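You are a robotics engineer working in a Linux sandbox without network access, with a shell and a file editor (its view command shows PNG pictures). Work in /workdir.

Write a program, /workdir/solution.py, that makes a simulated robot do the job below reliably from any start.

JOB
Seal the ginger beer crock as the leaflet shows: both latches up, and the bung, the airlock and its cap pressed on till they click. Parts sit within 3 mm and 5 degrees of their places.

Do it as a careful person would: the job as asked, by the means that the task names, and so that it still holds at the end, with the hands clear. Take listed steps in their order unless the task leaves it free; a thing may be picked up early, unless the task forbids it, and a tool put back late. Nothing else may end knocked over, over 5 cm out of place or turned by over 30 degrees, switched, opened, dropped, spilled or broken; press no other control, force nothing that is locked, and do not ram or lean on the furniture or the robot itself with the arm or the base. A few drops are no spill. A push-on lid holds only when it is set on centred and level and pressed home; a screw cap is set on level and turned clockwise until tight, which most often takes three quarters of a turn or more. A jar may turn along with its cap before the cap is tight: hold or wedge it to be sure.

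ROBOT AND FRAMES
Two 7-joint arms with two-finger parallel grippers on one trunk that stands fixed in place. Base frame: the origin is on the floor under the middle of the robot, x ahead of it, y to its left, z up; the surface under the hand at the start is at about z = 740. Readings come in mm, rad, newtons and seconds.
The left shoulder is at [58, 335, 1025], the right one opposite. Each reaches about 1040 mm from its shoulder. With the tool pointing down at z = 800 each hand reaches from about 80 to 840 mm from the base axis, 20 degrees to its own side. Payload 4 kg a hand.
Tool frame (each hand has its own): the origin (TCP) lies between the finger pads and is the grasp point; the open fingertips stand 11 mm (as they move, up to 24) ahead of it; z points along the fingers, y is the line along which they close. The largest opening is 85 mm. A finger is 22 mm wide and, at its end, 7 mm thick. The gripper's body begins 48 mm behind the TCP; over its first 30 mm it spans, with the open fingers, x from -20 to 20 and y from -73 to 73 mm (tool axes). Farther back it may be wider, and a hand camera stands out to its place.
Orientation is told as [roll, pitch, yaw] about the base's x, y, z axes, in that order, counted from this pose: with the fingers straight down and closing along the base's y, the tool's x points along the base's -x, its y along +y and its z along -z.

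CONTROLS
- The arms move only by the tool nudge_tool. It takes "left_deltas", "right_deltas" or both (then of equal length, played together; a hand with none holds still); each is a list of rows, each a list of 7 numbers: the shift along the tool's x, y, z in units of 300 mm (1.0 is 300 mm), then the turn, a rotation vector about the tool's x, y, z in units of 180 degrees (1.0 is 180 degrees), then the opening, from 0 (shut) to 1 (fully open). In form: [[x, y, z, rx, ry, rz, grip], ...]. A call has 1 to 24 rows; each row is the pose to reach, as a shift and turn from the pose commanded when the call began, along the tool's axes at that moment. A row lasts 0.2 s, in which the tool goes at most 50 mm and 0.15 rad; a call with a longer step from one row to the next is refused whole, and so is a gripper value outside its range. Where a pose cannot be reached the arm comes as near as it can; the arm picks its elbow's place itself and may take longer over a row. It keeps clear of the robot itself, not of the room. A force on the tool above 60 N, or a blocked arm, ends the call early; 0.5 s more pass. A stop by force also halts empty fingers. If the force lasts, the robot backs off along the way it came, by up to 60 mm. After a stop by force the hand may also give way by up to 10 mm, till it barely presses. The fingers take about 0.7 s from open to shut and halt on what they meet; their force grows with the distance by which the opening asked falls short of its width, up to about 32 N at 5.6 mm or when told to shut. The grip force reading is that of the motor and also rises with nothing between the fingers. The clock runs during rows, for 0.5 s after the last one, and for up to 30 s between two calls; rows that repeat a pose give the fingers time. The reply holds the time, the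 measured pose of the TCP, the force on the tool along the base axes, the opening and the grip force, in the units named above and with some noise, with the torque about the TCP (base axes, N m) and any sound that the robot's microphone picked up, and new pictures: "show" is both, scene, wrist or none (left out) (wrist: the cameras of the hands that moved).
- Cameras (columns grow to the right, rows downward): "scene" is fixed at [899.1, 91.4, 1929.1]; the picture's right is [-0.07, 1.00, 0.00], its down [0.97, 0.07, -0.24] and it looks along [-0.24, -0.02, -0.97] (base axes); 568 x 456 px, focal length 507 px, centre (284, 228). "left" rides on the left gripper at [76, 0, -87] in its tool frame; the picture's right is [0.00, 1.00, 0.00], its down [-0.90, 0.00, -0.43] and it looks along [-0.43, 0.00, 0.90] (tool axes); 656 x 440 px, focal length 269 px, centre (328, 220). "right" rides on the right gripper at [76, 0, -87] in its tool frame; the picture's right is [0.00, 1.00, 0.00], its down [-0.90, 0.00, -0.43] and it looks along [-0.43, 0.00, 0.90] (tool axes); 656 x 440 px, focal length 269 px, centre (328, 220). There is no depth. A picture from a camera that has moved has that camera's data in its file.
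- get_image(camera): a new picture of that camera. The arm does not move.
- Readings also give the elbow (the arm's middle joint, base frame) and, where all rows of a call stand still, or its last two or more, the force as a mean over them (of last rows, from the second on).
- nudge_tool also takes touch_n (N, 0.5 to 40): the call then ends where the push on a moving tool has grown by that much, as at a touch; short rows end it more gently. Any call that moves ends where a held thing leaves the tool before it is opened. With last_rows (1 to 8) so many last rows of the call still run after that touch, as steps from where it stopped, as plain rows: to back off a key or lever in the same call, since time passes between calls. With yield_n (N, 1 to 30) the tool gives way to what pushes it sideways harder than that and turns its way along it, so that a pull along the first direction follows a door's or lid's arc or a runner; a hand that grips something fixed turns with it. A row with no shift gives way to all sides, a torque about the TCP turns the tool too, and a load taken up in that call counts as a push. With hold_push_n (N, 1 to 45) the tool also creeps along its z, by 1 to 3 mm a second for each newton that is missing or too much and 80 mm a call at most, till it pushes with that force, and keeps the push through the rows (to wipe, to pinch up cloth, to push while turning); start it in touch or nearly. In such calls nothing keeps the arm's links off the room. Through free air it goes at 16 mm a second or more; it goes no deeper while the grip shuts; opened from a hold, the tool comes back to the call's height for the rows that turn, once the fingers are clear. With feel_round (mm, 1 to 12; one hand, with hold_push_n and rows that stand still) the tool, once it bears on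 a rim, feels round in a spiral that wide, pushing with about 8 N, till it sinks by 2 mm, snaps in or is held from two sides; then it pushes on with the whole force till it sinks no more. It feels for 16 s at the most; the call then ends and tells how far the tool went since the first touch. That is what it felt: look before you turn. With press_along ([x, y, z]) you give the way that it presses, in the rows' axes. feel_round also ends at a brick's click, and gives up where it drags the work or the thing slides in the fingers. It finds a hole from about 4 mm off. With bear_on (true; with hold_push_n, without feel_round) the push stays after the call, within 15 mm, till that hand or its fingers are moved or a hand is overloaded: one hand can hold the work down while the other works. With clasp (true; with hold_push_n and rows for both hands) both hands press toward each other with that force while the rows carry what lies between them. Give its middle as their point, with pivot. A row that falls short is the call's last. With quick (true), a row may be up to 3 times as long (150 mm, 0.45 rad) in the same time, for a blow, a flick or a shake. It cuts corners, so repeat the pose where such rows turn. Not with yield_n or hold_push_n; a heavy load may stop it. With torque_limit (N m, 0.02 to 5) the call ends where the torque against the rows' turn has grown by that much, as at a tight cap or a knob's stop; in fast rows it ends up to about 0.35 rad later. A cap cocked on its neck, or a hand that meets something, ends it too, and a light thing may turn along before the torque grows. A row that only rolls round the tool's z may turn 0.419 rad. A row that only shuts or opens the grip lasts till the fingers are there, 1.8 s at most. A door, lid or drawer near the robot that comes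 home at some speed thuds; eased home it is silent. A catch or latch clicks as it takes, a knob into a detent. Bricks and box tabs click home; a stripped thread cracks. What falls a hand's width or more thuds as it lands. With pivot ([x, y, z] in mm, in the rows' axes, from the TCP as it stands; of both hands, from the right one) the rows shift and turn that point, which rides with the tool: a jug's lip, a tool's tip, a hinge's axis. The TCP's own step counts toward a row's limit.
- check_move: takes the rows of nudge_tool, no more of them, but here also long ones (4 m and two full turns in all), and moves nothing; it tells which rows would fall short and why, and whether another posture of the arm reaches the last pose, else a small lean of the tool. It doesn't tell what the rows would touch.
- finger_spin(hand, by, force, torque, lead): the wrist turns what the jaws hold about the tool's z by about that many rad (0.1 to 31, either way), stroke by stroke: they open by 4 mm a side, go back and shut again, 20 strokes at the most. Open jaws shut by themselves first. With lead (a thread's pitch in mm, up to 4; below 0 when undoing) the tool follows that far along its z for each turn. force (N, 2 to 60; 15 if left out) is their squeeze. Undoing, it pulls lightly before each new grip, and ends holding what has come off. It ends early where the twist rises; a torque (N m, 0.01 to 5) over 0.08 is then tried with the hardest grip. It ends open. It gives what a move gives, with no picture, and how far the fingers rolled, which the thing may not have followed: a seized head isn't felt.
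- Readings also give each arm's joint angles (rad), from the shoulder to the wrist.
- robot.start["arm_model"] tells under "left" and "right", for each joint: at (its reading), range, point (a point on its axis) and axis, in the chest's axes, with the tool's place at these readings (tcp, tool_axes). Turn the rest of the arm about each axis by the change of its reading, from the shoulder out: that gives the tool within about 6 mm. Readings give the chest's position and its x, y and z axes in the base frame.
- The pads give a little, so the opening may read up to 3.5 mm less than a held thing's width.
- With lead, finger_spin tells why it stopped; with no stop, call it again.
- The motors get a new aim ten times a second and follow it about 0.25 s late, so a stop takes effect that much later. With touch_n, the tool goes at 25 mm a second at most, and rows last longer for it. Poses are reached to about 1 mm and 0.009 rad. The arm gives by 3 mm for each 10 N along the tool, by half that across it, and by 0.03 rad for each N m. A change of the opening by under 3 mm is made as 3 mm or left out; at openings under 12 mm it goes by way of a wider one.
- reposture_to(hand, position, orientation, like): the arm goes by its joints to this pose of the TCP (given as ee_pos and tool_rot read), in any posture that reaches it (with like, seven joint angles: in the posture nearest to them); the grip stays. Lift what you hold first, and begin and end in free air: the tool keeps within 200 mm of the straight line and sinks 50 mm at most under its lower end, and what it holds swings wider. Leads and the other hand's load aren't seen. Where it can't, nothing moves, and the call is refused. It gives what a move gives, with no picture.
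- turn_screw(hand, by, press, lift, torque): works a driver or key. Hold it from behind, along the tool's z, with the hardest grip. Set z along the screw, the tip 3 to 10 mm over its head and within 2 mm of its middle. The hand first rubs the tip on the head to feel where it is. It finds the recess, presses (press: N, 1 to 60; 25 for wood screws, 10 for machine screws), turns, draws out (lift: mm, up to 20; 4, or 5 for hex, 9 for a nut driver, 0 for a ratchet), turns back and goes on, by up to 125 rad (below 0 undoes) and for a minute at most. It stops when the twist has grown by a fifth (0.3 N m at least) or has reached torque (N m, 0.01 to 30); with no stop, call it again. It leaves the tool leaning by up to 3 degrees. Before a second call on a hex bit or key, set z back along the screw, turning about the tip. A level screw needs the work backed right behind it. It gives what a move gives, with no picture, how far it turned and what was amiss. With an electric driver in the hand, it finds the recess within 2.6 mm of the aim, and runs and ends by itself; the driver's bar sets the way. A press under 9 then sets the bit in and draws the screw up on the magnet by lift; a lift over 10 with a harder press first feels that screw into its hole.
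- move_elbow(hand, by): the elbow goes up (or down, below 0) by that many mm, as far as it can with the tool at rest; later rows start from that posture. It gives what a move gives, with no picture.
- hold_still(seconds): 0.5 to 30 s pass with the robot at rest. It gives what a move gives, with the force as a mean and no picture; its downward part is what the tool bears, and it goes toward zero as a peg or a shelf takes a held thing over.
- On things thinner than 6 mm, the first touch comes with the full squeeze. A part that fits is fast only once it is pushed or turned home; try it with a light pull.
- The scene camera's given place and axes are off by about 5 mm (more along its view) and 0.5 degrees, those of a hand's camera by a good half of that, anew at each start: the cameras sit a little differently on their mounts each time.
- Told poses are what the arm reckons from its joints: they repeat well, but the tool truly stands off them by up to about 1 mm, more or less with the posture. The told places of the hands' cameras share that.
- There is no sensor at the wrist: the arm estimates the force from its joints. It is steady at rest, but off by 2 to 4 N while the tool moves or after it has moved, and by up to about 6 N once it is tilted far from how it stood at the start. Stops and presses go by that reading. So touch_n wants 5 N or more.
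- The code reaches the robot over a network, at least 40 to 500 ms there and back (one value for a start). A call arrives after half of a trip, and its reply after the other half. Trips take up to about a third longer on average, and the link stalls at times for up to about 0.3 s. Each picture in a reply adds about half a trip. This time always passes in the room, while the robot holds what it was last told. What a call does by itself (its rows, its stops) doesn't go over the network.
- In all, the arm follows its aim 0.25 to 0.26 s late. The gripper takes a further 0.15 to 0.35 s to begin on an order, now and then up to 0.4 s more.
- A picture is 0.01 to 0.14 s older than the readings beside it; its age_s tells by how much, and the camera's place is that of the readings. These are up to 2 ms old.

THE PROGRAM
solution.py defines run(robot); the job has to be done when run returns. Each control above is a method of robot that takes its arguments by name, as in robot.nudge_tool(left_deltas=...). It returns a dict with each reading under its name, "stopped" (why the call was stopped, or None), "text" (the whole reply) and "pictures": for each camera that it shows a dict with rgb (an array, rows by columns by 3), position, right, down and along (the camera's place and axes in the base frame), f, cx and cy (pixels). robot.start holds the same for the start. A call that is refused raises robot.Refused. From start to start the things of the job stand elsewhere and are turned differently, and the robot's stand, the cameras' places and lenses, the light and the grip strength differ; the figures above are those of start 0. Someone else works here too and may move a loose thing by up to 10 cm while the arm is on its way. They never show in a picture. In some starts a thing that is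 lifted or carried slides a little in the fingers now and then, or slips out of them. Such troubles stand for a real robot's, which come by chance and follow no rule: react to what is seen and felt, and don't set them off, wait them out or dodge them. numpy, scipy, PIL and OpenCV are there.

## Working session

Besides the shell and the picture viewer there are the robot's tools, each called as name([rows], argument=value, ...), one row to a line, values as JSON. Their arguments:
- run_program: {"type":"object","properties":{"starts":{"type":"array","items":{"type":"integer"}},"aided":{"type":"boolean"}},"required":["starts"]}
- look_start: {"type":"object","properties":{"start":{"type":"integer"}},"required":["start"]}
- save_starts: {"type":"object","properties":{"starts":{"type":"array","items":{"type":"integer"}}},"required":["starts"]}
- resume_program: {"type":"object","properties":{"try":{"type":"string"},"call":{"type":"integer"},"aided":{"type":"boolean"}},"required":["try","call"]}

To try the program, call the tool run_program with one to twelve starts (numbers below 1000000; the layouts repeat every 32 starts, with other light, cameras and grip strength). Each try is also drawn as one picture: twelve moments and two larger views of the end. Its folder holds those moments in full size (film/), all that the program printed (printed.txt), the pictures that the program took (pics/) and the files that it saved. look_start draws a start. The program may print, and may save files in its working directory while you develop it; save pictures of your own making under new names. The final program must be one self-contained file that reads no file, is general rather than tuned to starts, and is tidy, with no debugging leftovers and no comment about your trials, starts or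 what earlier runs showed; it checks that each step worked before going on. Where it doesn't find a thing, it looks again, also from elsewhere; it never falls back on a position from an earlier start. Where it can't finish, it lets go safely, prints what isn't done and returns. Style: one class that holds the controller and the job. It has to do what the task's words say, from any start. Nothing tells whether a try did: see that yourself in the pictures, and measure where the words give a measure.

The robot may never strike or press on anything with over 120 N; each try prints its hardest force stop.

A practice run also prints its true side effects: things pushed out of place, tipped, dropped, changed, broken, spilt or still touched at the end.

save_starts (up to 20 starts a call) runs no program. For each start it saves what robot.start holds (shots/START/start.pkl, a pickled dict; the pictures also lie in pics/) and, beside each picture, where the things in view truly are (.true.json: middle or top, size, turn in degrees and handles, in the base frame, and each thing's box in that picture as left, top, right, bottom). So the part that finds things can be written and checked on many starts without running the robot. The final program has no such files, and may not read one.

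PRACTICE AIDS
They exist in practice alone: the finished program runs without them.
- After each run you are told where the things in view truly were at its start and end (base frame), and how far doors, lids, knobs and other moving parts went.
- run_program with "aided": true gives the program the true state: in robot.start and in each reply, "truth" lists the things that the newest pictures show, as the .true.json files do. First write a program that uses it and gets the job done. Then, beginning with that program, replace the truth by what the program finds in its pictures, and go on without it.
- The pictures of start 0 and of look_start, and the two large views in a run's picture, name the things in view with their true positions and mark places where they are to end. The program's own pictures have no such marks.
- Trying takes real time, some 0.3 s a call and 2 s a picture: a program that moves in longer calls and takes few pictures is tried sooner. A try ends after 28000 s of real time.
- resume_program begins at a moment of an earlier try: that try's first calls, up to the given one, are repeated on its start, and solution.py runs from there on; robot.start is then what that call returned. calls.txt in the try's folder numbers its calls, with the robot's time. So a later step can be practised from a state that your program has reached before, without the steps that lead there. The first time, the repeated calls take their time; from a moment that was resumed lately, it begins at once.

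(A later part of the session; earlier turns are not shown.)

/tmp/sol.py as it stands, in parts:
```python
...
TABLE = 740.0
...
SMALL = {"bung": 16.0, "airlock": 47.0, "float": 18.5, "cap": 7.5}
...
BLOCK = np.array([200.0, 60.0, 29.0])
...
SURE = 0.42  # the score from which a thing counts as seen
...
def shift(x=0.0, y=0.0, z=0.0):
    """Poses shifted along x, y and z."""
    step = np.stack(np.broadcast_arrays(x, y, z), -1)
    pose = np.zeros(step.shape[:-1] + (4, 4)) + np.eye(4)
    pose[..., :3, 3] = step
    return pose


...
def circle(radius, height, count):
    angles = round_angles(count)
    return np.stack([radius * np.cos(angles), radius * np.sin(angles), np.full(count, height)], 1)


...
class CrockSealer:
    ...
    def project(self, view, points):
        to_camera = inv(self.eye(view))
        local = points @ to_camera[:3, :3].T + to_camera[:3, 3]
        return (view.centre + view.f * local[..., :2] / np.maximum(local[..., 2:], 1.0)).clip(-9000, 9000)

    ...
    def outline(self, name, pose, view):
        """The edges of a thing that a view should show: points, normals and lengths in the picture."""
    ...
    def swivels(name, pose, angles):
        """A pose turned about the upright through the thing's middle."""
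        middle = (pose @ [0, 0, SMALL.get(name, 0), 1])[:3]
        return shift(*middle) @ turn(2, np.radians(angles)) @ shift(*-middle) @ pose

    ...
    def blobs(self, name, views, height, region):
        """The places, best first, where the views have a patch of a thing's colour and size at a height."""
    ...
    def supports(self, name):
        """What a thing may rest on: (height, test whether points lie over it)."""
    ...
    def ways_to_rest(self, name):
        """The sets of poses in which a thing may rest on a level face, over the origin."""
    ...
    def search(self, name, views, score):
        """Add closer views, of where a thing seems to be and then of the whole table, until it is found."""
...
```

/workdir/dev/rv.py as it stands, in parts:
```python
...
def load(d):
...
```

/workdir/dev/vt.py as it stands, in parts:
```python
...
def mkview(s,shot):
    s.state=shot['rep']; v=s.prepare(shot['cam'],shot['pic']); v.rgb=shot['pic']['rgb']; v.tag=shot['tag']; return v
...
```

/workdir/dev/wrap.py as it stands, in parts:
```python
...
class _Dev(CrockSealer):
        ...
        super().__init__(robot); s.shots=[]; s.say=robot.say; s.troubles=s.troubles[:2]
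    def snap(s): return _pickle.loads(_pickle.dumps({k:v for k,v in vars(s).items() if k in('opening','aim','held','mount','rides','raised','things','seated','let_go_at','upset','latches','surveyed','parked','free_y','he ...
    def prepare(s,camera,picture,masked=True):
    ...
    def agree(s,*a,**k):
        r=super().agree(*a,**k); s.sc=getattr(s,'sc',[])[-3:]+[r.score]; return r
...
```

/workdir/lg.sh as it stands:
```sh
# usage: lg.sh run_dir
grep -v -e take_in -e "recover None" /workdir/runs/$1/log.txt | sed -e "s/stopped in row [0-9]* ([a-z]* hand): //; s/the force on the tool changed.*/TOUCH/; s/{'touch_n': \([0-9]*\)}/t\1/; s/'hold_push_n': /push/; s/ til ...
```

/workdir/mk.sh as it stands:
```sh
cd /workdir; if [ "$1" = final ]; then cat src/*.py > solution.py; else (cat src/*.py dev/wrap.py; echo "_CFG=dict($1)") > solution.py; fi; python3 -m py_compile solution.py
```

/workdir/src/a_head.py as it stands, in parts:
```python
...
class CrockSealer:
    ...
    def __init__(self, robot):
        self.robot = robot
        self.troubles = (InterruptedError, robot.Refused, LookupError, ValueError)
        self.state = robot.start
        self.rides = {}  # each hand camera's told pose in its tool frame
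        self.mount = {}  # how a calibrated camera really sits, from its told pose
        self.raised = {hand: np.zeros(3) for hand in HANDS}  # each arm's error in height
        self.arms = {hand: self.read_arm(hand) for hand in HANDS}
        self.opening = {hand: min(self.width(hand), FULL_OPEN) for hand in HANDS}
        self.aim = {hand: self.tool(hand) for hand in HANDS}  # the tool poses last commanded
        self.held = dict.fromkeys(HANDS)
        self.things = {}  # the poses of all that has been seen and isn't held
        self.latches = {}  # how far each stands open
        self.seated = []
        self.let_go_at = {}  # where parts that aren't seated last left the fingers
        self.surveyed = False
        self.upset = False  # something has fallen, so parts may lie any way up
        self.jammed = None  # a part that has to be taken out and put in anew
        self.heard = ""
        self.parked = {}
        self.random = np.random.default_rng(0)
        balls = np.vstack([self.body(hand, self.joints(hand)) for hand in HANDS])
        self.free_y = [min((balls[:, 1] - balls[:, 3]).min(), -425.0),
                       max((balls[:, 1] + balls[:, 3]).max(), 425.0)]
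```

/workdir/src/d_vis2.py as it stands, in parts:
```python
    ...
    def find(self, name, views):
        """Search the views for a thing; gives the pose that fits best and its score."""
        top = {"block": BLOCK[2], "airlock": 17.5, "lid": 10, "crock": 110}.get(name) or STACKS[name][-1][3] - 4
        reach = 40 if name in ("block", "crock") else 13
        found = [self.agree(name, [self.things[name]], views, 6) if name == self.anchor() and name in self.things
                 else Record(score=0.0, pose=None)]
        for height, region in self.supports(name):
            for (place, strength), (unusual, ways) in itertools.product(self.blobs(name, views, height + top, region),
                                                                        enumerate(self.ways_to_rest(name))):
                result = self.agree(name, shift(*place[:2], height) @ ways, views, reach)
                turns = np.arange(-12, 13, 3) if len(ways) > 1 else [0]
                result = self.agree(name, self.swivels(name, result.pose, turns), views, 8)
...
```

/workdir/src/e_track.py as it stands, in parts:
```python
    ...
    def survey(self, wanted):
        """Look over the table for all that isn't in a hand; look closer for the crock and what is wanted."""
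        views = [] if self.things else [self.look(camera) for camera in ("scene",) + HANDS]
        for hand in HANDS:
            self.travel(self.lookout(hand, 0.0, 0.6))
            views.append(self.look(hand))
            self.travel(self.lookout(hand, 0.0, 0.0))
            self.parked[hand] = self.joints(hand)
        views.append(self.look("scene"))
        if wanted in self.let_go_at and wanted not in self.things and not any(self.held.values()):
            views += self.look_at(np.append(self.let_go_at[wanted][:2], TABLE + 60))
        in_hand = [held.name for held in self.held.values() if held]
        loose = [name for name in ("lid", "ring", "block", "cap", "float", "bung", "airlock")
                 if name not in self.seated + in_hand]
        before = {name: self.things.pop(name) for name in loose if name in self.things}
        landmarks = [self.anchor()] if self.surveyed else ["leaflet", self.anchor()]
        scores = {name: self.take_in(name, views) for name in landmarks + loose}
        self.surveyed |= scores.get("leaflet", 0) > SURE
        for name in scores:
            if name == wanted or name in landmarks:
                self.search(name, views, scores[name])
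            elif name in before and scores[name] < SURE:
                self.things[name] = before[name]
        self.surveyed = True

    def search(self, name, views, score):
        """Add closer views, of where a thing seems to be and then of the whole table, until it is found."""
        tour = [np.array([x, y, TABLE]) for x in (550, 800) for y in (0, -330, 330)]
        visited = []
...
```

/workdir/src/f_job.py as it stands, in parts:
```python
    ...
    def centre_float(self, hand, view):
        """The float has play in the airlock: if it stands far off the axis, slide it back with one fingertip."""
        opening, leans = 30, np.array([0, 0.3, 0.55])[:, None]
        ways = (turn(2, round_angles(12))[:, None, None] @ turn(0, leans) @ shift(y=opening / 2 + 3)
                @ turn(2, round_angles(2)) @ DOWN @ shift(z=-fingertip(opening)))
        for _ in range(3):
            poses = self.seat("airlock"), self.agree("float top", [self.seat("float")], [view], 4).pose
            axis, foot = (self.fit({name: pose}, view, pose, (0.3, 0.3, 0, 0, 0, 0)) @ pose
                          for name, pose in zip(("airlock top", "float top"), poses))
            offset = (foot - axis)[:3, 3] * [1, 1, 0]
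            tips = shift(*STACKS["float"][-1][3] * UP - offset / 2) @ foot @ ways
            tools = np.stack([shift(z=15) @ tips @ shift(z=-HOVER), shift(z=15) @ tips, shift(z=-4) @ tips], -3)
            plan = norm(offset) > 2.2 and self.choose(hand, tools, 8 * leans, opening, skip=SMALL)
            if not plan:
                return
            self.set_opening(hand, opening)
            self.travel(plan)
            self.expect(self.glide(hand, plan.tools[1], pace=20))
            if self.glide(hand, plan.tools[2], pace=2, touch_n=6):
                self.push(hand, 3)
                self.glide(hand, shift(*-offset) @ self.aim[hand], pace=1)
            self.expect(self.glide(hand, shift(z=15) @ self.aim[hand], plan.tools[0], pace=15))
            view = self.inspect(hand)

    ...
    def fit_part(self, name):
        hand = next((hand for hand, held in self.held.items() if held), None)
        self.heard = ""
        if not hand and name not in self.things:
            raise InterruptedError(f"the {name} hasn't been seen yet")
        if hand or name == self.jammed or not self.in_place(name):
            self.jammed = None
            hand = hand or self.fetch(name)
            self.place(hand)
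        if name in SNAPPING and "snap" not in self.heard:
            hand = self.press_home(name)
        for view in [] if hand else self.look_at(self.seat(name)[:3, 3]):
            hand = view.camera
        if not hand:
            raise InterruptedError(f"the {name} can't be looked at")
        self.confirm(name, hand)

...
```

resume_program(try="040_start96", call=210, aided=true)

```text
start 96: the program ran to its end; ended at 392 s after 32 calls; force stops 0; side effects: none; picture: runs/044_start96/film.png
truly, at the start (base frame, mm): stoneware crock middle [687.0, 41.0, 799.0], turned -57.0 degrees; sealing ring middle [643.0, 501.0, 756.0], turned 60.0 degrees; crock lid middle [629.0, -319.0, 757.0], turned 106.0 degrees; airlock float middle [616.0, 301.0, 787.0], turned 104.0 degrees; rubber bung middle [664.0, 313.0, 783.0], turned 104.0 degrees; airlock middle [487.0, 98.0, 757.0], turned 45.0 degrees; airlock cap middle [572.0, 290.0, 776.0], turned 104.0 degrees; left crock latch middle [620.0, 146.0, 821.0], turned to 100.0 degrees (shut 0.0, open 100.0); wooden parts block middle [591.0, 295.0, 754.0], turned 104.0 degrees; leaflet middle [308.0, 71.0, 873.0], turned 91.0 degrees; right crock latch middle [754.0, -64.0, 821.0], turned to 100.0 degrees (shut 0.0, open 100.0); wooden cross rest middle [643.0, 501.0, 746.0], turned 60.0 degrees
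truly, at the end (base frame, mm): stoneware crock middle [689.0, 39.0, 799.0], turned -58.0 degrees; crock lid middle [688.0, 41.0, 869.0], turned 150.0 degrees; airlock float middle [688.0, 41.0, 925.0], turned 62.0 degrees; rubber bung middle [688.0, 41.0, 886.0], turned 82.0 degrees; airlock middle [688.0, 41.0, 914.0], turned -150.0 degrees; airlock cap middle [572.0, 290.0, 776.0], turned 104.0 degrees; left crock latch middle [642.0, 115.0, 859.0], turned to -0.0 degrees (shut 0.0, open 100.0); right crock latch middle [736.0, -36.0, 859.0], turned to -0.0 degrees (shut 0.0, open 100.0); wooden parts block middle [591.0, 294.0, 754.0], turned 104.0 degrees; leaflet middle [308.0, 71.0, 873.0], turned 91.0 degrees
truly, parts that move: left crock latch turns from 0 (shut) to 100 (open) degrees: 100 at the start, -0 to 100 on the way, -0 at the end; right crock latch turns from 0 (shut) to 100 (open) degrees: 100 at the start, -0 to 100 on the way, -0 at the end
```

```bash
cd /workdir && sh lg.sh 044_start96; cat runs/044_start96/printed.txt
```

```text
[2 t343] #0 locate lid airlock 0.90 688.9 39.1 852.0 err 0.9 -1.9 -0.0
[2 t343] float-airlock [ 1. -1. 11.] lean 20
[7 t352]    l t6 [694.8, 30.2, 970.9] F [1, -2, 4] w 30.0  TOUCH
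[8 t354]    l {push3} [694.7, 30.2, 971.0] F [3, -1, 2] w 30.0  
[12 t360] #1 locate lid airlock 0.83 688.8 39.6 852.0 err 0.8 -1.4 -0.0
[12 t360] float-airlock [ 1. -1. 11.] lean 17
[17 t369]    l t6 [694.5, 30.5, 970.7] F [-1, -1, 2] w 30.4  TOUCH
[18 t371]    l {push3} [694.5, 30.5, 970.5] F [0, -1, 4] w 30.4  
[22 t375] #2 locate lid airlock 0.85 688.8 39.5 852.0 err 0.8 -1.5 -0.0
[22 t375] float-airlock [ 0. -1. 11.] lean 17
[27 t384]    l t6 [694.9, 30.7, 970.8] F [4, -1, 3] w 30.4  TOUCH
[28 t386]    l {push3} [694.8, 30.8, 970.7] F [4, -1, 4] w 30.4  
[32 t391] #3 locate lid airlock 0.84 689.3 39.7 852.0 err 1.3 -1.3 -0.0
[32 t391] float-airlock [ 0.  0. 11.] lean 17
[32 t391] #3 confirm float 0.76 1.00 err 1.3 -1.3 -0.5
[32 t391] END cpu 2.120076813
```

```bash
cd /workdir && sh mk.sh "resume=('042_start109',64),step='cap',do=\"s.heard=''; s.confirm('float','right'); s.run()\""; sed -i 's/norm(offset) > 2.2/norm(offset) > 1.5/' solution.py
```

```text
(no output)
```

resume_program(try="042_start109", call=216, aided=true)

```text
start 109: the program ran to its end; ended at 384 s after 38 calls; force stops 0; side effects: none; picture: runs/045_start109/film.png
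truly, at the start (base frame, mm): stoneware crock middle [570.0, 39.0, 799.0], turned -92.0 degrees; sealing ring middle [767.0, -346.0, 756.0], turned -94.0 degrees; crock lid middle [580.0, 283.0, 757.0], turned -106.0 degrees; airlock float middle [646.0, -146.0, 787.0], turned -75.0 degrees; rubber bung middle [598.0, -159.0, 783.0], turned -75.0 degrees; airlock middle [761.0, -12.0, 757.0], turned 170.0 degrees; airlock cap middle [690.0, -135.0, 776.0], turned -75.0 degrees; right crock latch middle [565.0, -85.0, 821.0], turned to 100.0 degrees (shut 0.0, open 100.0); left crock latch middle [575.0, 164.0, 821.0], turned to 100.0 degrees (shut 0.0, open 100.0); wooden parts block middle [671.0, -140.0, 754.0], turned -75.0 degrees; wooden cross rest middle [767.0, -346.0, 746.0], turned -94.0 degrees
truly, at the end (base frame, mm): stoneware crock middle [571.0, 39.0, 799.0], turned -92.0 degrees; sealing ring middle [571.0, 38.0, 848.0], turned -24.0 degrees; crock lid middle [572.0, 40.0, 869.0], turned -149.0 degrees; rubber bung middle [572.0, 40.0, 886.0], turned -58.0 degrees; airlock middle [572.0, 40.0, 914.0], turned -75.0 degrees; airlock cap middle [573.0, 40.0, 946.0], turned -60.0 degrees; left crock latch middle [574.0, 128.0, 859.0], turned to -0.0 degrees (shut 0.0, open 100.0); right crock latch middle [568.0, -50.0, 859.0], turned to -0.0 degrees (shut 0.0, open 100.0)
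truly, parts that move: right crock latch turns from 0 (shut) to 100 (open) degrees: 100 at the start, -0 to 100 on the way, -0 at the end; left crock latch turns from 0 (shut) to 100 (open) degrees: 100 at the start, -0 to 100 on the way, -0 at the end
The crock is sealed.
```

```bash
cd /workdir && sh lg.sh 045_start109; cat runs/045_start109/printed.txt; sh lg.sh 042_start107 | sed -n '/===== airlock/,/===== float/p'
```

```text
[2 t331] #0 locate lid airlock 0.88 572.3 39.8 852.0 err 0.3 -0.2 -0.0
[2 t331] float-airlock [ 1. -2. 11.] lean 10
[6 t339]    r t6 [573.6, 21.1, 966.9] F [0, 0, 2] w 29.6  TOUCH
[7 t341]    r {push3} [573.5, 21.1, 966.8] F [0, 0, 3] w 29.6  
[11 t346] #1 locate lid airlock 0.84 572.3 39.8 852.0 err 0.3 -0.2 -0.0
[11 t346] float-airlock [ 1. -1. 11.] lean 0
[11 t346] #1 confirm float 0.73 1.00 err -0.7 0.8 -0.5
[11 t346] ===== cap cpu 1
[11 t346] pick cap right cost 5.3 lean 0 open 64
[14 t351] #2 locate cap 0.82 690.3 -134.9 769.0 err 0.3 0.1 0.5
[16 t353] #3 locate cap 0.86 689.8 -135.0 769.0 err -0.2 0.0 0.5
[18 t356]    r t12 [689.5, -134.9, 793.3] F [2, 0, 0] w 64.4  
[20 t358] #4 hold cap 0.84 d 0.0 0.0 0.0 w 42.0 err -0.2 0.1 -0.5 true 0.4 0.2 16.9
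[23 t361] #5 hold cap 0.76 d -0.0 -0.0 0.0 w 42.0 err -0.1 0.1 -0.2 tilt 0.1/0 true 0.3 0.1 17.2
[26 t365] #6 hold cap 0.81 d -0.0 0.0 0.0 w 42.0 err 0.2 0.2 0.6 tilt 0.2/0 true -0.1 0.1 18.0
[26 t365] #6 locate lid airlock 0.83 572.1 39.9 852.0 err 0.1 -0.1 -0.0
[29 t367] #7 hold cap 0.83 d 0.0 -0.0 -0.0 w 42.0 err 0.0 -0.1 -0.1 tilt 0.2/0 true 0.2 -0.1 17.3
[29 t367] #7 locate lid airlock 0.83 572.1 39.6 852.0 err 0.1 -0.4 -0.0
[31 t371]    r t7 [571.7, 39.6, 964.1] F [1, 2, 2] w 42.0  TOUCH
[32 t373]    r {push15} [572.3, 39.9, 962.6] F [-2, 0, 16] w 42.0 ['heard: snap'] 
[33 t376]    r {push2} [572.4, 39.9, 962.7] F [1, 2, 2] w 42.0  
[37 t380] #8 locate lid airlock 0.91 572.6 40.0 852.0 err 0.6 0.0 -0.0
[37 t380] float-airlock [ 1. -1. 11.] lean 0
[37 t380] #8 confirm cap 0.73 1.00 err -0.4 0.0 -0.5 tilt 0.0/1
[38 t384] END cpu 3.818175278
The crock is sealed.
[141 t217] ===== airlock cpu 24
[141 t217] pick airlock right cost 0.6 lean 120 open 57
[144 t222] #44 locate airlock 0.24 773.0 -342.4 786.5 err 158.6 -87.6 29.5 tilt 90.0/90
[146 t223] #45 locate airlock 0.28 770.0 -339.5 786.5 err 156.7 -88.1 29.5 tilt 90.0/90
[148 t227]    r t12 [809.2, -329.0, 797.9] F [-3, -1, 1] w 57.1  
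[159 t245] pick airlock right cost 6.2 lean 82 open 57
[162 t254] #49 locate airlock 0.70 618.9 -223.8 757.5 err 1.2 -1.3 0.5 tilt 90.0/90
[164 t256] #50 locate airlock 0.63 617.9 -223.9 757.5 err 0.4 -1.1 0.5 tilt 90.0/90
[166 t259]    r t12 [658.8, -249.9, 767.8] F [0, -1, 0] w 57.5  
[168 t261] #51 hold airlock 0.62 d 0.0 0.0 0.0 w 34.7 err 0.3 -1.2 0.5 tilt 90.0/90 true -11.7 -0.8 12.8
[171 t264] #52 hold airlock 0.54 d 0.0 0.0 0.0 w 34.7 err 0.7 -1.2 0.2 tilt 90.0/90 true -12.1 -0.6 12.5
[174 t271] #53 hold airlock 0.66 d 0.0 -0.0 0.0 w 34.7 err 0.3 0.4 0.3 tilt 0.2/0 true -11.2 0.5 12.3
[174 t271] #53 locate lid bung 0.58 675.0 -66.7 852.0 err 1.0 0.3 -0.0
[177 t273] #54 hold airlock 0.64 d -0.0 0.0 -0.0 w 34.7 err 1.2 0.0 -0.4 tilt 0.2/0 true -10.6 0.9 11.3
[177 t273] #54 locate lid bung 0.65 675.6 -67.2 852.0 err 1.6 -0.2 -0.0
[179 t277]    r t7 [667.6, -59.6, 927.6] F [-4, -2, 3] w 34.7  TOUCH
[180 t279]    r {push15} [667.5, -59.4, 927.2] F [-7, -2, 15] w 34.7  
[181 t282]    r {push22} [667.6, -59.3, 926.1] F [-9, -3, 22] w 34.7 ['heard: snap'] 
[182 t284]    r {push2} [668.1, -59.6, 926.2] F [-4, 0, 3] w 34.7  
[186 t289] #55 locate lid bung 0.81 675.2 -66.9 852.0 err 1.2 0.1 -0.0
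[186 t289] #55 confirm airlock 0.09 1.00 err 1.2 0.1 -0.0
[186 t289] ===== float cpu 32
```

```bash
cd /workdir && grep -E "take_in|recover" runs/042_start107/log.txt | cut -c1-150; grep -h "locate airlock" runs/04[0-2]_*/log.txt runs/03[67]_*/log.txt | awk '{print $6}' | sort -n | head -20 | tr '\n' ' '; sed -n '/def colour_maps/,/def ways_to_rest/p' src/d_vis2.py
```

```text
[0 t0] recover NoneType: None
[13 t25] take_in leaflet 0.76 842 -19 740 
[13 t25] take_in crock 0.72 671 -64 740 err -0.8 0.3 -0.1 tilt 0.0/0
[13 t25] take_in lid 0.82 621 180 740 err -2.7 1.3 0.0 tilt 0.0/0
[13 t25] take_in ring 0.70 752 -509 752 err 0.5 -1.0 0.0 tilt 0.0/0
[13 t25] take_in block 0.36 830 -310 740 
[13 t25] take_in cap 0.48 869 -301 769 err 1.5 0.3 0.5 tilt 0.0/0
[13 t25] take_in float 0.62 827 -312 769 err 2.5 0.3 0.5 tilt 0.0/0
[13 t25] take_in bung 0.57 777 -326 769 err 1.0 -0.6 0.0 tilt 0.0/0
[13 t25] take_in airlock 0.32 771 -330 786 err 158.3 -80.1 29.5 tilt 90.0/90
[150 t230] recover NoneType: None
[159 t245] take_in lid 0.76 674 -68 852 err 0.4 -0.5 -0.0 tilt 0.0/0
[159 t245] take_in block 0.54 853 -307 740 
[159 t245] take_in cap 0.54 869 -302 769 err 1.3 -1.2 0.5 tilt 0.0/0
[159 t245] take_in float 0.62 829 -325 769 err 1.1 -3.0 0.5 tilt 0.0/0
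[159 t245] take_in airlock 0.50 620 -224 758 err 2.6 -2.0 0.5 tilt 90.0/90
[212 t321] recover NoneType: None
[223 t342] take_in lid 0.83 675 -68 852 err 1.4 -0.5 -0.0 tilt 0.0/0
[223 t342] take_in block 0.56 852 -306 740 
[223 t342] take_in cap 0.59 869 -303 769 err 1.1 -2.2 0.5 tilt 0.0/0
[223 t342] take_in float 0.40 675 -68 906 err 0.7 -0.6 -0.5 tilt 0.0/0
[225 t355] take_in float 0.48 675 -68 906 err 1.1 -0.6 -0.5 tilt 0.0/0
0.00 0.00 0.00 0.00 0.00 0.00 0.21 0.24 0.27 0.28 0.28 0.29 0.30 0.30 0.34 0.34 0.34 0.35 0.35 0.35     def colour_maps(self, name, views, grid):
        """Over a level grid: how much the views look like a thing, like the table, and how many see it."""
        coarse = grid[1::3, 1::3]
        solids = self.solids(skip=(name,) if name in SMALL else set(self.things) - {"leaflet", "crock"} | {name})
        maps = np.zeros((3,) + grid.shape[:2])
        for view in views:
            spots = self.project(view, grid)
            hidden = self.blocked(coarse.reshape(-1, 3), self.eye(view)[:3, 3], solids).reshape(coarse.shape[:2])
            shown = cv2.erode(cv2.resize(np.float32(~hidden), grid.shape[1::-1]), np.ones((3, 3)))
            shown *= self.sample(view.free, spots)
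            colours = self.sample(view.colour, spots)
            alike = self.likeness(name, colours)
            if name == "airlock":
                coded = (colours * shown[..., None] * 150 + 128).clip(0, 255).astype(np.uint8)
                contrast = colours - (cv2.medianBlur(coded, 31) - 128.0) / 150
                alike = np.tanh(hinge(contrast @ [-4, 4, 3])) * np.exp(-(norm(contrast[..., :2], axis=-1) / 0.3) ** 4)
            maps += shown * np.array([alike, self.likeness("table", colours), np.ones(shown.shape)])
        return maps

    @staticmethod
    def table_top(likeness):
        """The inside of the largest patch of the table's colour, with all that stands in it."""
        patches = cv2.morphologyEx(np.uint8(likeness > 0.4), cv2.MORPH_OPEN, np.ones((7, 7)))
        borders = cv2.findContours(patches, cv2.RETR_EXTERNAL, cv2.CHAIN_APPROX_SIMPLE)[0]
        borders = [border for border in borders if cv2.contourArea(border) > 0.05 * patches.sum()]
        if borders:
            cv2.fillConvexPoly(patches, cv2.convexHull(np.vstack(borders)), 1)
        return cv2.erode(patches, np.ones((11, 11)))

    def blobs(self, name, views, height, region):
        """The places, best first, where the views have a patch of a thing's colour and size at a height."""
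        pitch = 4.0
        grid = self.table_grid(pitch, height)
        alike, table, counts = self.colour_maps(name, views, grid)
        x, y = np.mgrid[-30:31, -30:31] * pitch
        outer = BLOCK[1] / 2 if name == "block" else max(tube[0] for tube in STACKS[name])
        inner = {"crock": 70, "ring": 71, "lid": 30}.get(name, -1)
        radii = [np.hypot(x, y)] if name != "block" else [
            np.maximum(np.abs(x * np.cos(yaw) + y * np.sin(yaw)) - (BLOCK[0] - BLOCK[1]) / 2,
                       np.abs(y * np.cos(yaw) - x * np.sin(yaw))) for yaw in round_angles(24)[:12]]
        strength = np.zeros(alike.shape)
        for radius in radii:
            core, halo = (np.float64(mask) / mask.sum() for mask in (
                (radius > inner) & (radius <= outer), (radius > outer + 10) & (radius <= outer + 22)))
            means = [cv2.filter2D(alike, -1, mask) / (cv2.filter2D(counts, -1, mask) + 0.3) for mask in (core, halo)]
            strength = np.maximum(strength, means[0] - means[1])
        strength *= region(grid) * self.table_top(table / (counts + 0.1))
        places = []
        while len(places) < 5 and strength.max() > 0.05 + 0.3 * (places[0][1] if places else 0):
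            peak = grid[np.unravel_index(strength.argmax(), strength.shape)]
            places.append((peak, strength.max()))
            strength[norm(grid - peak, axis=-1) < outer + 25] = 0
        return places

    def supports(self, name):
        """What a thing may rest on: (height, test whether points lie over it)."""
        def anywhere(_):
            return True

        def vacant(grid):
            gaps = self.distances(grid * [1, 1, 0] + (TABLE + 5) * UP, self.solids(skip=(name, "rest")))
            return np.min(gaps, 0, initial=np.inf) > 10

        def over_block(grid):
            return (np.abs(apply(inv(self.things["block"]), grid))[..., :2] < BLOCK[:2] / 2).all(-1)

        def over_lid(grid):
            return norm((grid - self.things["lid"][:3, 3])[..., :2], axis=-1) < 80

        if name in self.seated:
            return [(TABLE + PARTS[name].seat, anywhere)]
        supports = [(TABLE, vacant)]
        if name == "ring":
            supports.append((TABLE + REST[2], anywhere))
        if name in SMALL and "block" in self.things:
            supports.append((TABLE + BLOCK[2], over_block))
        if name in SMALL and name in self.let_go_at:
            supports.append((self.things["lid"][2, 3] + STACKS["lid"][0][3], over_lid))
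        return supports

    def ways_to_rest(self, name):
```

```bash
cd /workdir && export OMP_NUM_THREADS=1 && sh mk.sh "" && python3 -m dev.rv 042_start107 0 3 4 44
```

```text
(no output)
```

View /workdir/m.png

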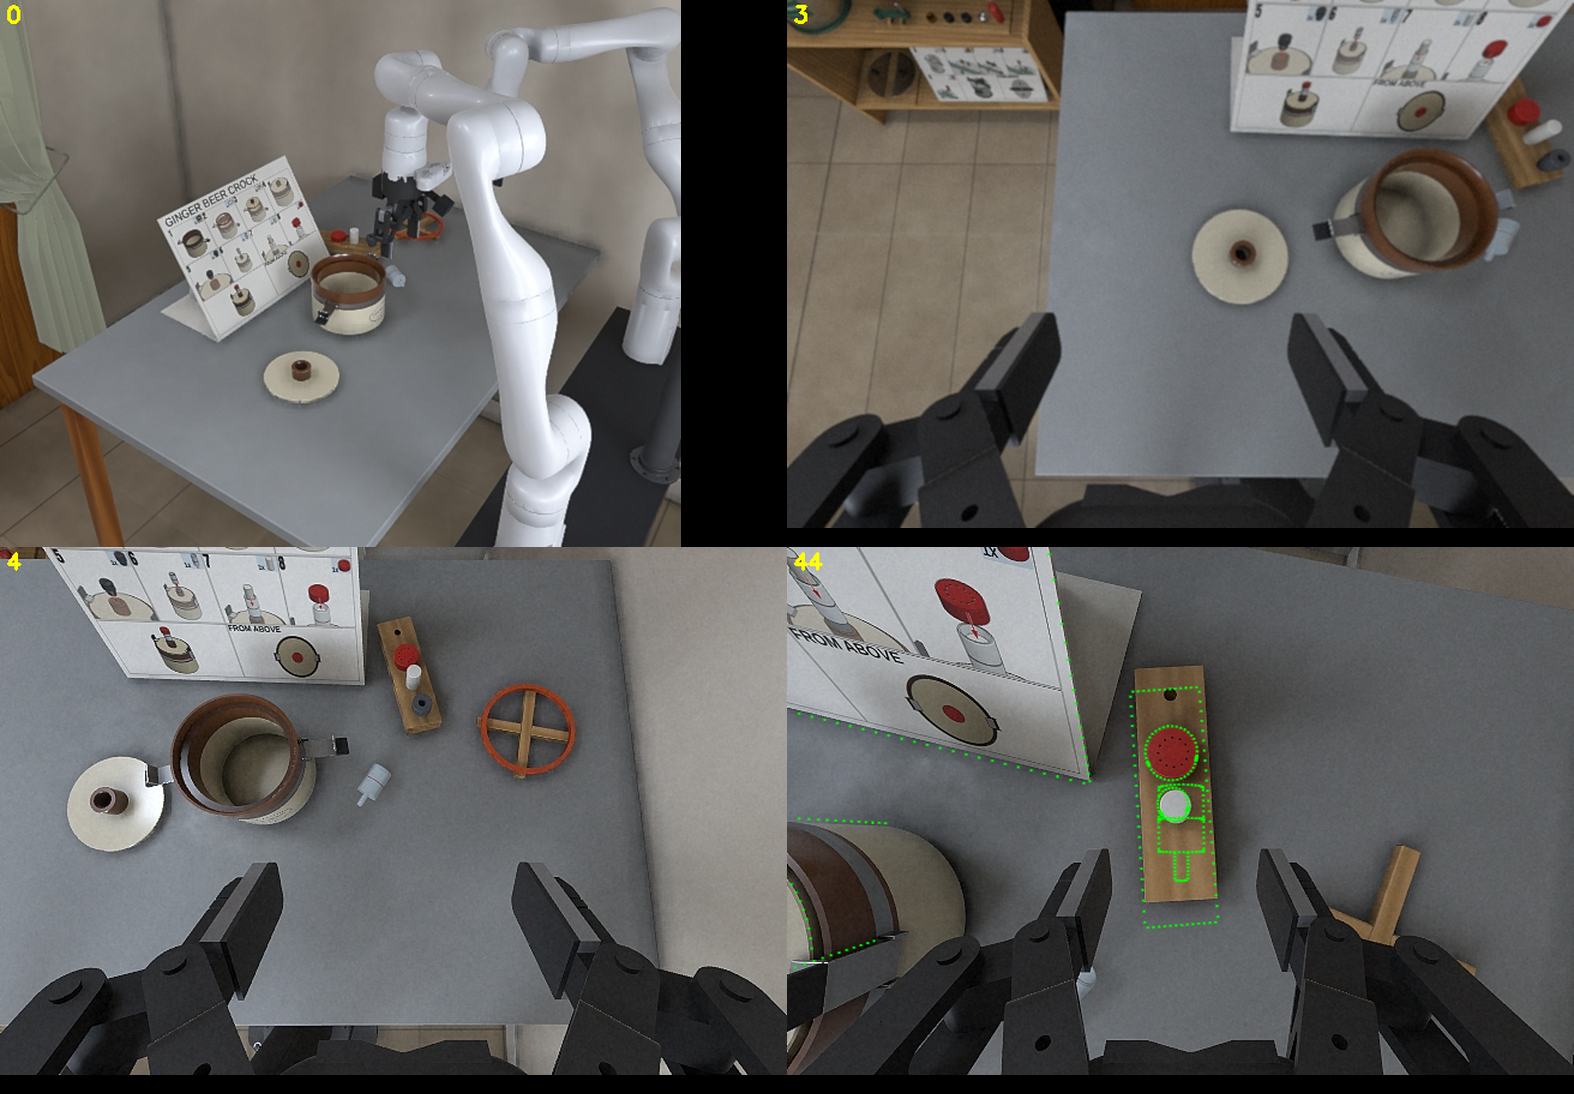

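```bash
cd /workdir && export OMP_NUM_THREADS=1 && cat t36.py; cat > t55.py <<'E'
from dev.rv import *
start,S=load('042_start107')
s,_=at(start,S,6); print(list(s.things)); views=[mkview(s,S[i]) for i in range(6)]; print([v.camera for v in views],S[5]['T']['airlock'])
s.things.pop('airlock')
for h,reg in s.supports('airlock'):
    for place,st in s.blobs('airlock',views,h+17.5,reg):
        r=s.agree('airlock',m.shift(*place[:2],h)@s.ways_to_rest('airlock')[0],views,13); a=r.score
        r=s.agree('airlock',s.swivels('airlock',r.pose,np.arange(-12,13,3)),views,8)
        print(h,place,round(st,2),round(a,2),round(r.score,2),[round(s.agree('airlock',[r.pose],[v],8).score,2) for v in views])
E
python3 t55.py
```

```text
# first survey replay: scores and errors of everything
from dev.rv import *
from multiprocessing import Pool
def one(d):
    try: start,S=load(d[5:])
    except Exception as e: return None
    cams=[x['cam'] for x in S]
    if cams[3:6]!=['left','right','scene'] or S[5]['snap']['things']: return None
    s,_=at(start,S,5); s.mount={}; V=[mkview(s,S[k]) for k in range(6)]
    T={}
    for k in range(6): T.update(S[k]['T'])
    out={}
    for n in ("leaflet","crock","lid", "ring", "block", "cap", "float", "bung", "airlock"):
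        sc=s.take_in(n,V); e=None
        if n in T and n in s.things and n!='leaflet':
            e=(mid(n,s.things[n]) if n!='block' else s.things[n][:3,3]+[0,0,14.5])-T[n]['centre']
        out[n]=(sc,e)
    return d,out
if __name__=='__main__':
    D=sorted(sum((glob.glob('runs/'+a) for a in sys.argv[1:]),[]))
    R=[r for r in Pool(2).map(one,D,1) if r]; print(len(R))
    for n in R[0][1]:
        sc=np.array([r[1][n][0] for r in R]); E=np.array([np.linalg.norm(r[1][n][1]) if r[1][n][1] is not None else 0 for r in R])
        print(n,'score med %.2f err med %.1f'%(np.median(sc),np.median(E)),' '.join(f"{R[i][0][5:8]}/{R[i][0][14:]}:{sc[i]:.2f},{E[i]:.0f}" for i in range(len(R)) if sc[i]<(.6 if n=='leaflet' else .45) or E[i]>9))
['leaflet', 'crock', 'lid', 'ring', 'rest', 'block', 'cap', 'float', 'bung', 'airlock']
['scene', 'left', 'right', 'left', 'right', 'scene'] {'name': 'airlock', 'centre': [648.0, -242.0, 757.0], 'size': [35.0, 35.0, 72.0], 'yaw': -33.0, 'tilt': 90, 'foot_top_z': [740.0, 775.0]}
740.0 [ 640.  -240.   757.5] 0.57 0.31 0.28 [np.float64(0.36), np.float64(0.31), np.float64(0.2), np.float64(0.05), np.float64(0.14), np.float64(0.0)]
740.0 [996.  184.  757.5] 0.42 0.28 0.28 [np.float64(0.16), np.float64(0.0), np.float64(0.0), np.float64(0.18), np.float64(0.0), np.float64(0.16)]
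740.0 [ 676.  -264.   757.5] 0.32 0.27 0.27 [np.float64(0.18), np.float64(0.24), np.float64(0.22), np.float64(0.15), np.float64(0.21), np.float64(0.0)]
769.0 [ 820.  -308.   786.5] 0.34 0.32 0.32 [np.float64(0.08), np.float64(0.0), np.float64(0.34), np.float64(0.2), np.float64(0.24), np.float64(0.0)]
```

```bash
cd /workdir && export OMP_NUM_THREADS=1 && cat > t55.py <<'E'
from dev.rv import *
np.set_printoptions(precision=2,suppress=True,linewidth=150)
start,S=load('042_start107')
s,_=at(start,S,6); views=[mkview(s,S[i]) for i in range(6)]
s.things.pop('airlock')
P=m.shift(640,-240,740)@s.ways_to_rest('airlock')[0]
for p in P: print(np.round(np.degrees(np.arctan2(p[1,2],p[0,2]))),np.array([s.agree('airlock',[p],[v],13).score for v in views]),round(s.agree('airlock',[p],views,13).score,2))
r=s.agree('airlock',P,views,13); print(r.pose)
ims=[]
for v in views:
    c=s.project(v,np.array([[648,-242,757.]]))[0].astype(int).clip(40,None)
    im=cv2.resize(np.pad(v.picture['rgb'],((0,80),(0,80),(0,0)))[c[1]-35:c[1]+35,c[0]-35:c[0]+35],None,fx=5,fy=5,interpolation=cv2.INTER_CUBIC).copy()
    for q in s.project(v,s.outline('airlock',r.pose,v).points): cv2.circle(im,((q-c+35+.5)*5).astype(int).tolist(),1,(255,0,0),-1)
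    ims.append(im)
cv2.imwrite('m.png',np.vstack([np.hstack(ims[i:i+3]) for i in range(0,len(ims),3)])[:,:,::-1])
E
python3 t55.py
```

```text
0.0 [0.15 0.12 0.1  0.04 0.06 0.  ] 0.12
18.0 [0.18 0.12 0.06 0.04 0.05 0.  ] 0.1
36.0 [0.12 0.05 0.11 0.05 0.09 0.  ] 0.11
54.0 [0.14 0.09 0.14 0.05 0.11 0.  ] 0.14
72.0 [0.11 0.1  0.12 0.08 0.06 0.  ] 0.12
90.0 [0.1  0.1  0.08 0.11 0.07 0.  ] 0.11
108.0 [0.16 0.12 0.09 0.07 0.07 0.  ] 0.12
126.0 [0.24 0.17 0.14 0.06 0.13 0.  ] 0.18
144.0 [0.36 0.39 0.2  0.05 0.19 0.  ] 0.3
162.0 [0.25 0.27 0.17 0.05 0.12 0.  ] 0.22
180.0 [0.17 0.14 0.1  0.06 0.06 0.  ] 0.13
-162.0 [0.22 0.16 0.08 0.04 0.04 0.  ] 0.13
-144.0 [0.14 0.09 0.11 0.06 0.06 0.  ] 0.11
-126.0 [0.1  0.07 0.14 0.05 0.08 0.  ] 0.12
-108.0 [0.06 0.08 0.08 0.08 0.1  0.  ] 0.1
-90.0 [0.08 0.06 0.08 0.11 0.08 0.  ] 0.1
-72.0 [0.14 0.1  0.09 0.08 0.06 0.  ] 0.11
-54.0 [0.22 0.17 0.1  0.06 0.1  0.  ] 0.15
-36.0 [0.34 0.42 0.21 0.06 0.18 0.  ] 0.3
-18.0 [0.21 0.24 0.17 0.05 0.11 0.  ] 0.2
[[  -0.     -0.59   -0.81  683.04]
 [   0.     -0.81    0.59 -269.37]
 [  -1.      0.      0.    757.5 ]
 [   0.      0.      0.      1.  ]]
```

View /workdir/m.png

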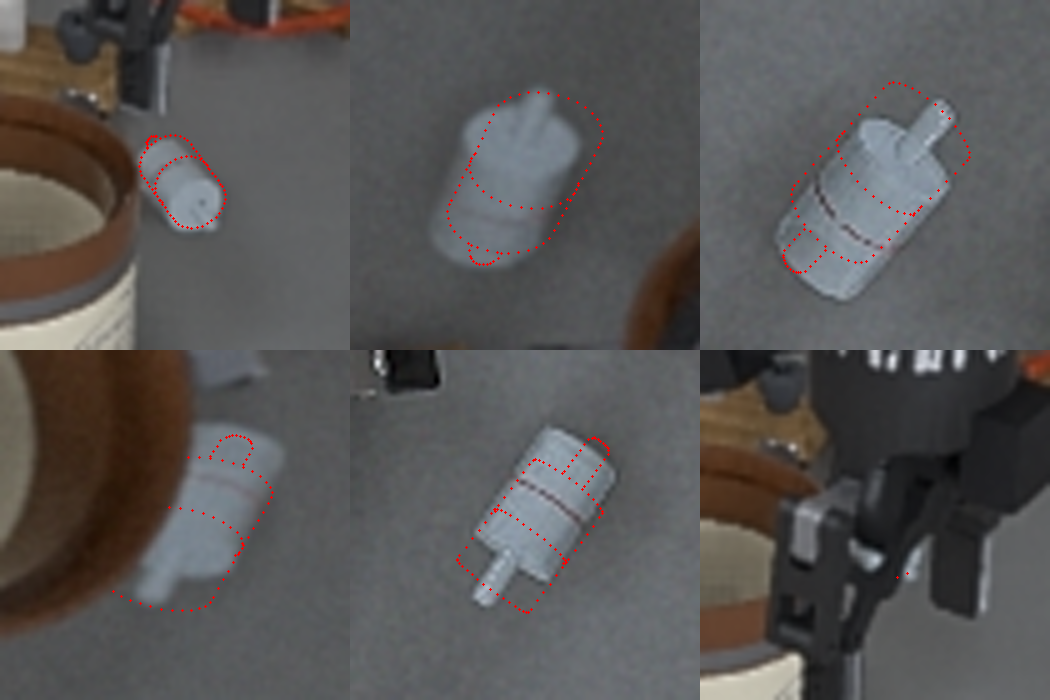

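```bash
cd /workdir && export OMP_NUM_THREADS=1 && (time python3 t36.py '036_*' '042_*' '037_*' '040_*' '041_*') 2>&1 | cut -c1-600 > /tmp/before.txt; cat > /tmp/e1.py <<'E'
from dev.ed import *
rep('''        reach = 40 if name in ("block", "crock") else 13''','''        reach = {"block": 40, "crock": 40, "airlock": 22}.get(name, 13)''')
rep('''        if name in SMALL and "block" in self.things:
            supports.append((TABLE + BLOCK[2], over_block))''','''        if name in SMALL and "block" in self.things and (name != "airlock" or self.upset):
            supports.append((TABLE + BLOCK[2], over_block))''')
rep('''        self.seated = []
''','''        self.seated = []
        self.doubtful = set()  # things that were only faintly seen
''')
rep('''                self.search(name, views, scores[name])
            elif name in before and scores[name] < SURE:
                self.things[name] = before[name]
''','''                self.search(name, views, scores[name])
            if name == wanted or scores[name] >= SURE:
                self.doubtful.discard(name)
            elif name in before:
                self.things[name] = before[name]
            else:
                self.doubtful.add(name)
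''')
rep('''        if not hand and name not in self.things:
            raise InterruptedError(f"the {name} hasn't been seen yet")''','''        if not hand and (name not in self.things or name in self.doubtful):
            raise InterruptedError(f"the {name} hasn't been seen clearly yet")''')
E
PYTHONPATH=. python3 /tmp/e1.py; sed -i "s/'seated','let_go_at'/'seated','doubtful','let_go_at'/" dev/wrap.py; sh mk.sh ""; cat /tmp/before.txt
```

```text
42
leaflet score med 0.80 err med 0.0 
crock score med 0.74 err med 3.0 036/67:0.69,11 041/103:0.75,10
lid score med 0.83 err med 2.9 
ring score med 0.78 err med 2.9 037/95:0.75,9 040/96:0.78,9
block score med 0.61 err med 3.2 036/64:0.52,11 036/75:0.44,0 042/107:0.36,0
cap score med 0.61 err med 3.0 036/75:0.55,10 037/95:0.58,10
float score med 0.64 err med 2.6 036/75:0.62,9 037/95:0.64,9 041/103:0.62,9
bung score med 0.63 err med 2.3 
airlock score med 0.51 err med 4.0 036/65:0.41,2 036/68:0.44,8 037/88:0.45,6 037/89:0.28,12 037/95:0.43,10 040/97:0.42,4 041/103:0.47,11 041/104:0.43,18 042/107:0.32,180 042/109:0.44,8 042/111:0.44,6 042/117:0.34,2

real	5m11.107s
user	10m10.587s
sys	0m2.102s
```

```bash
cd /workdir && export OMP_NUM_THREADS=1 && python3 t36.py '036_*' '042_*' '037_*' '040_*' '041_*' 2>&1 | tail -1 | cut -c1-600
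```

```text
airlock score med 0.52 err med 3.3 036/65:0.41,2 037/88:0.44,5 037/89:0.38,6 037/95:0.44,10 040/97:0.42,4 041/103:0.49,10 042/109:0.44,8 042/111:0.44,6 042/117:0.34,2
```

```bash
cd /workdir && sh mk.sh final && awk 'length>120' solution.py | wc -l; wc -l solution.py; python3 -m pyflakes solution.py 2>&1 | head; grep -n -i -E "truth|start [0-9]|trial|debug|pickle|open\(" solution.py
```

```text
0
1793 solution.py
python3.13: No module named pyflakes
```

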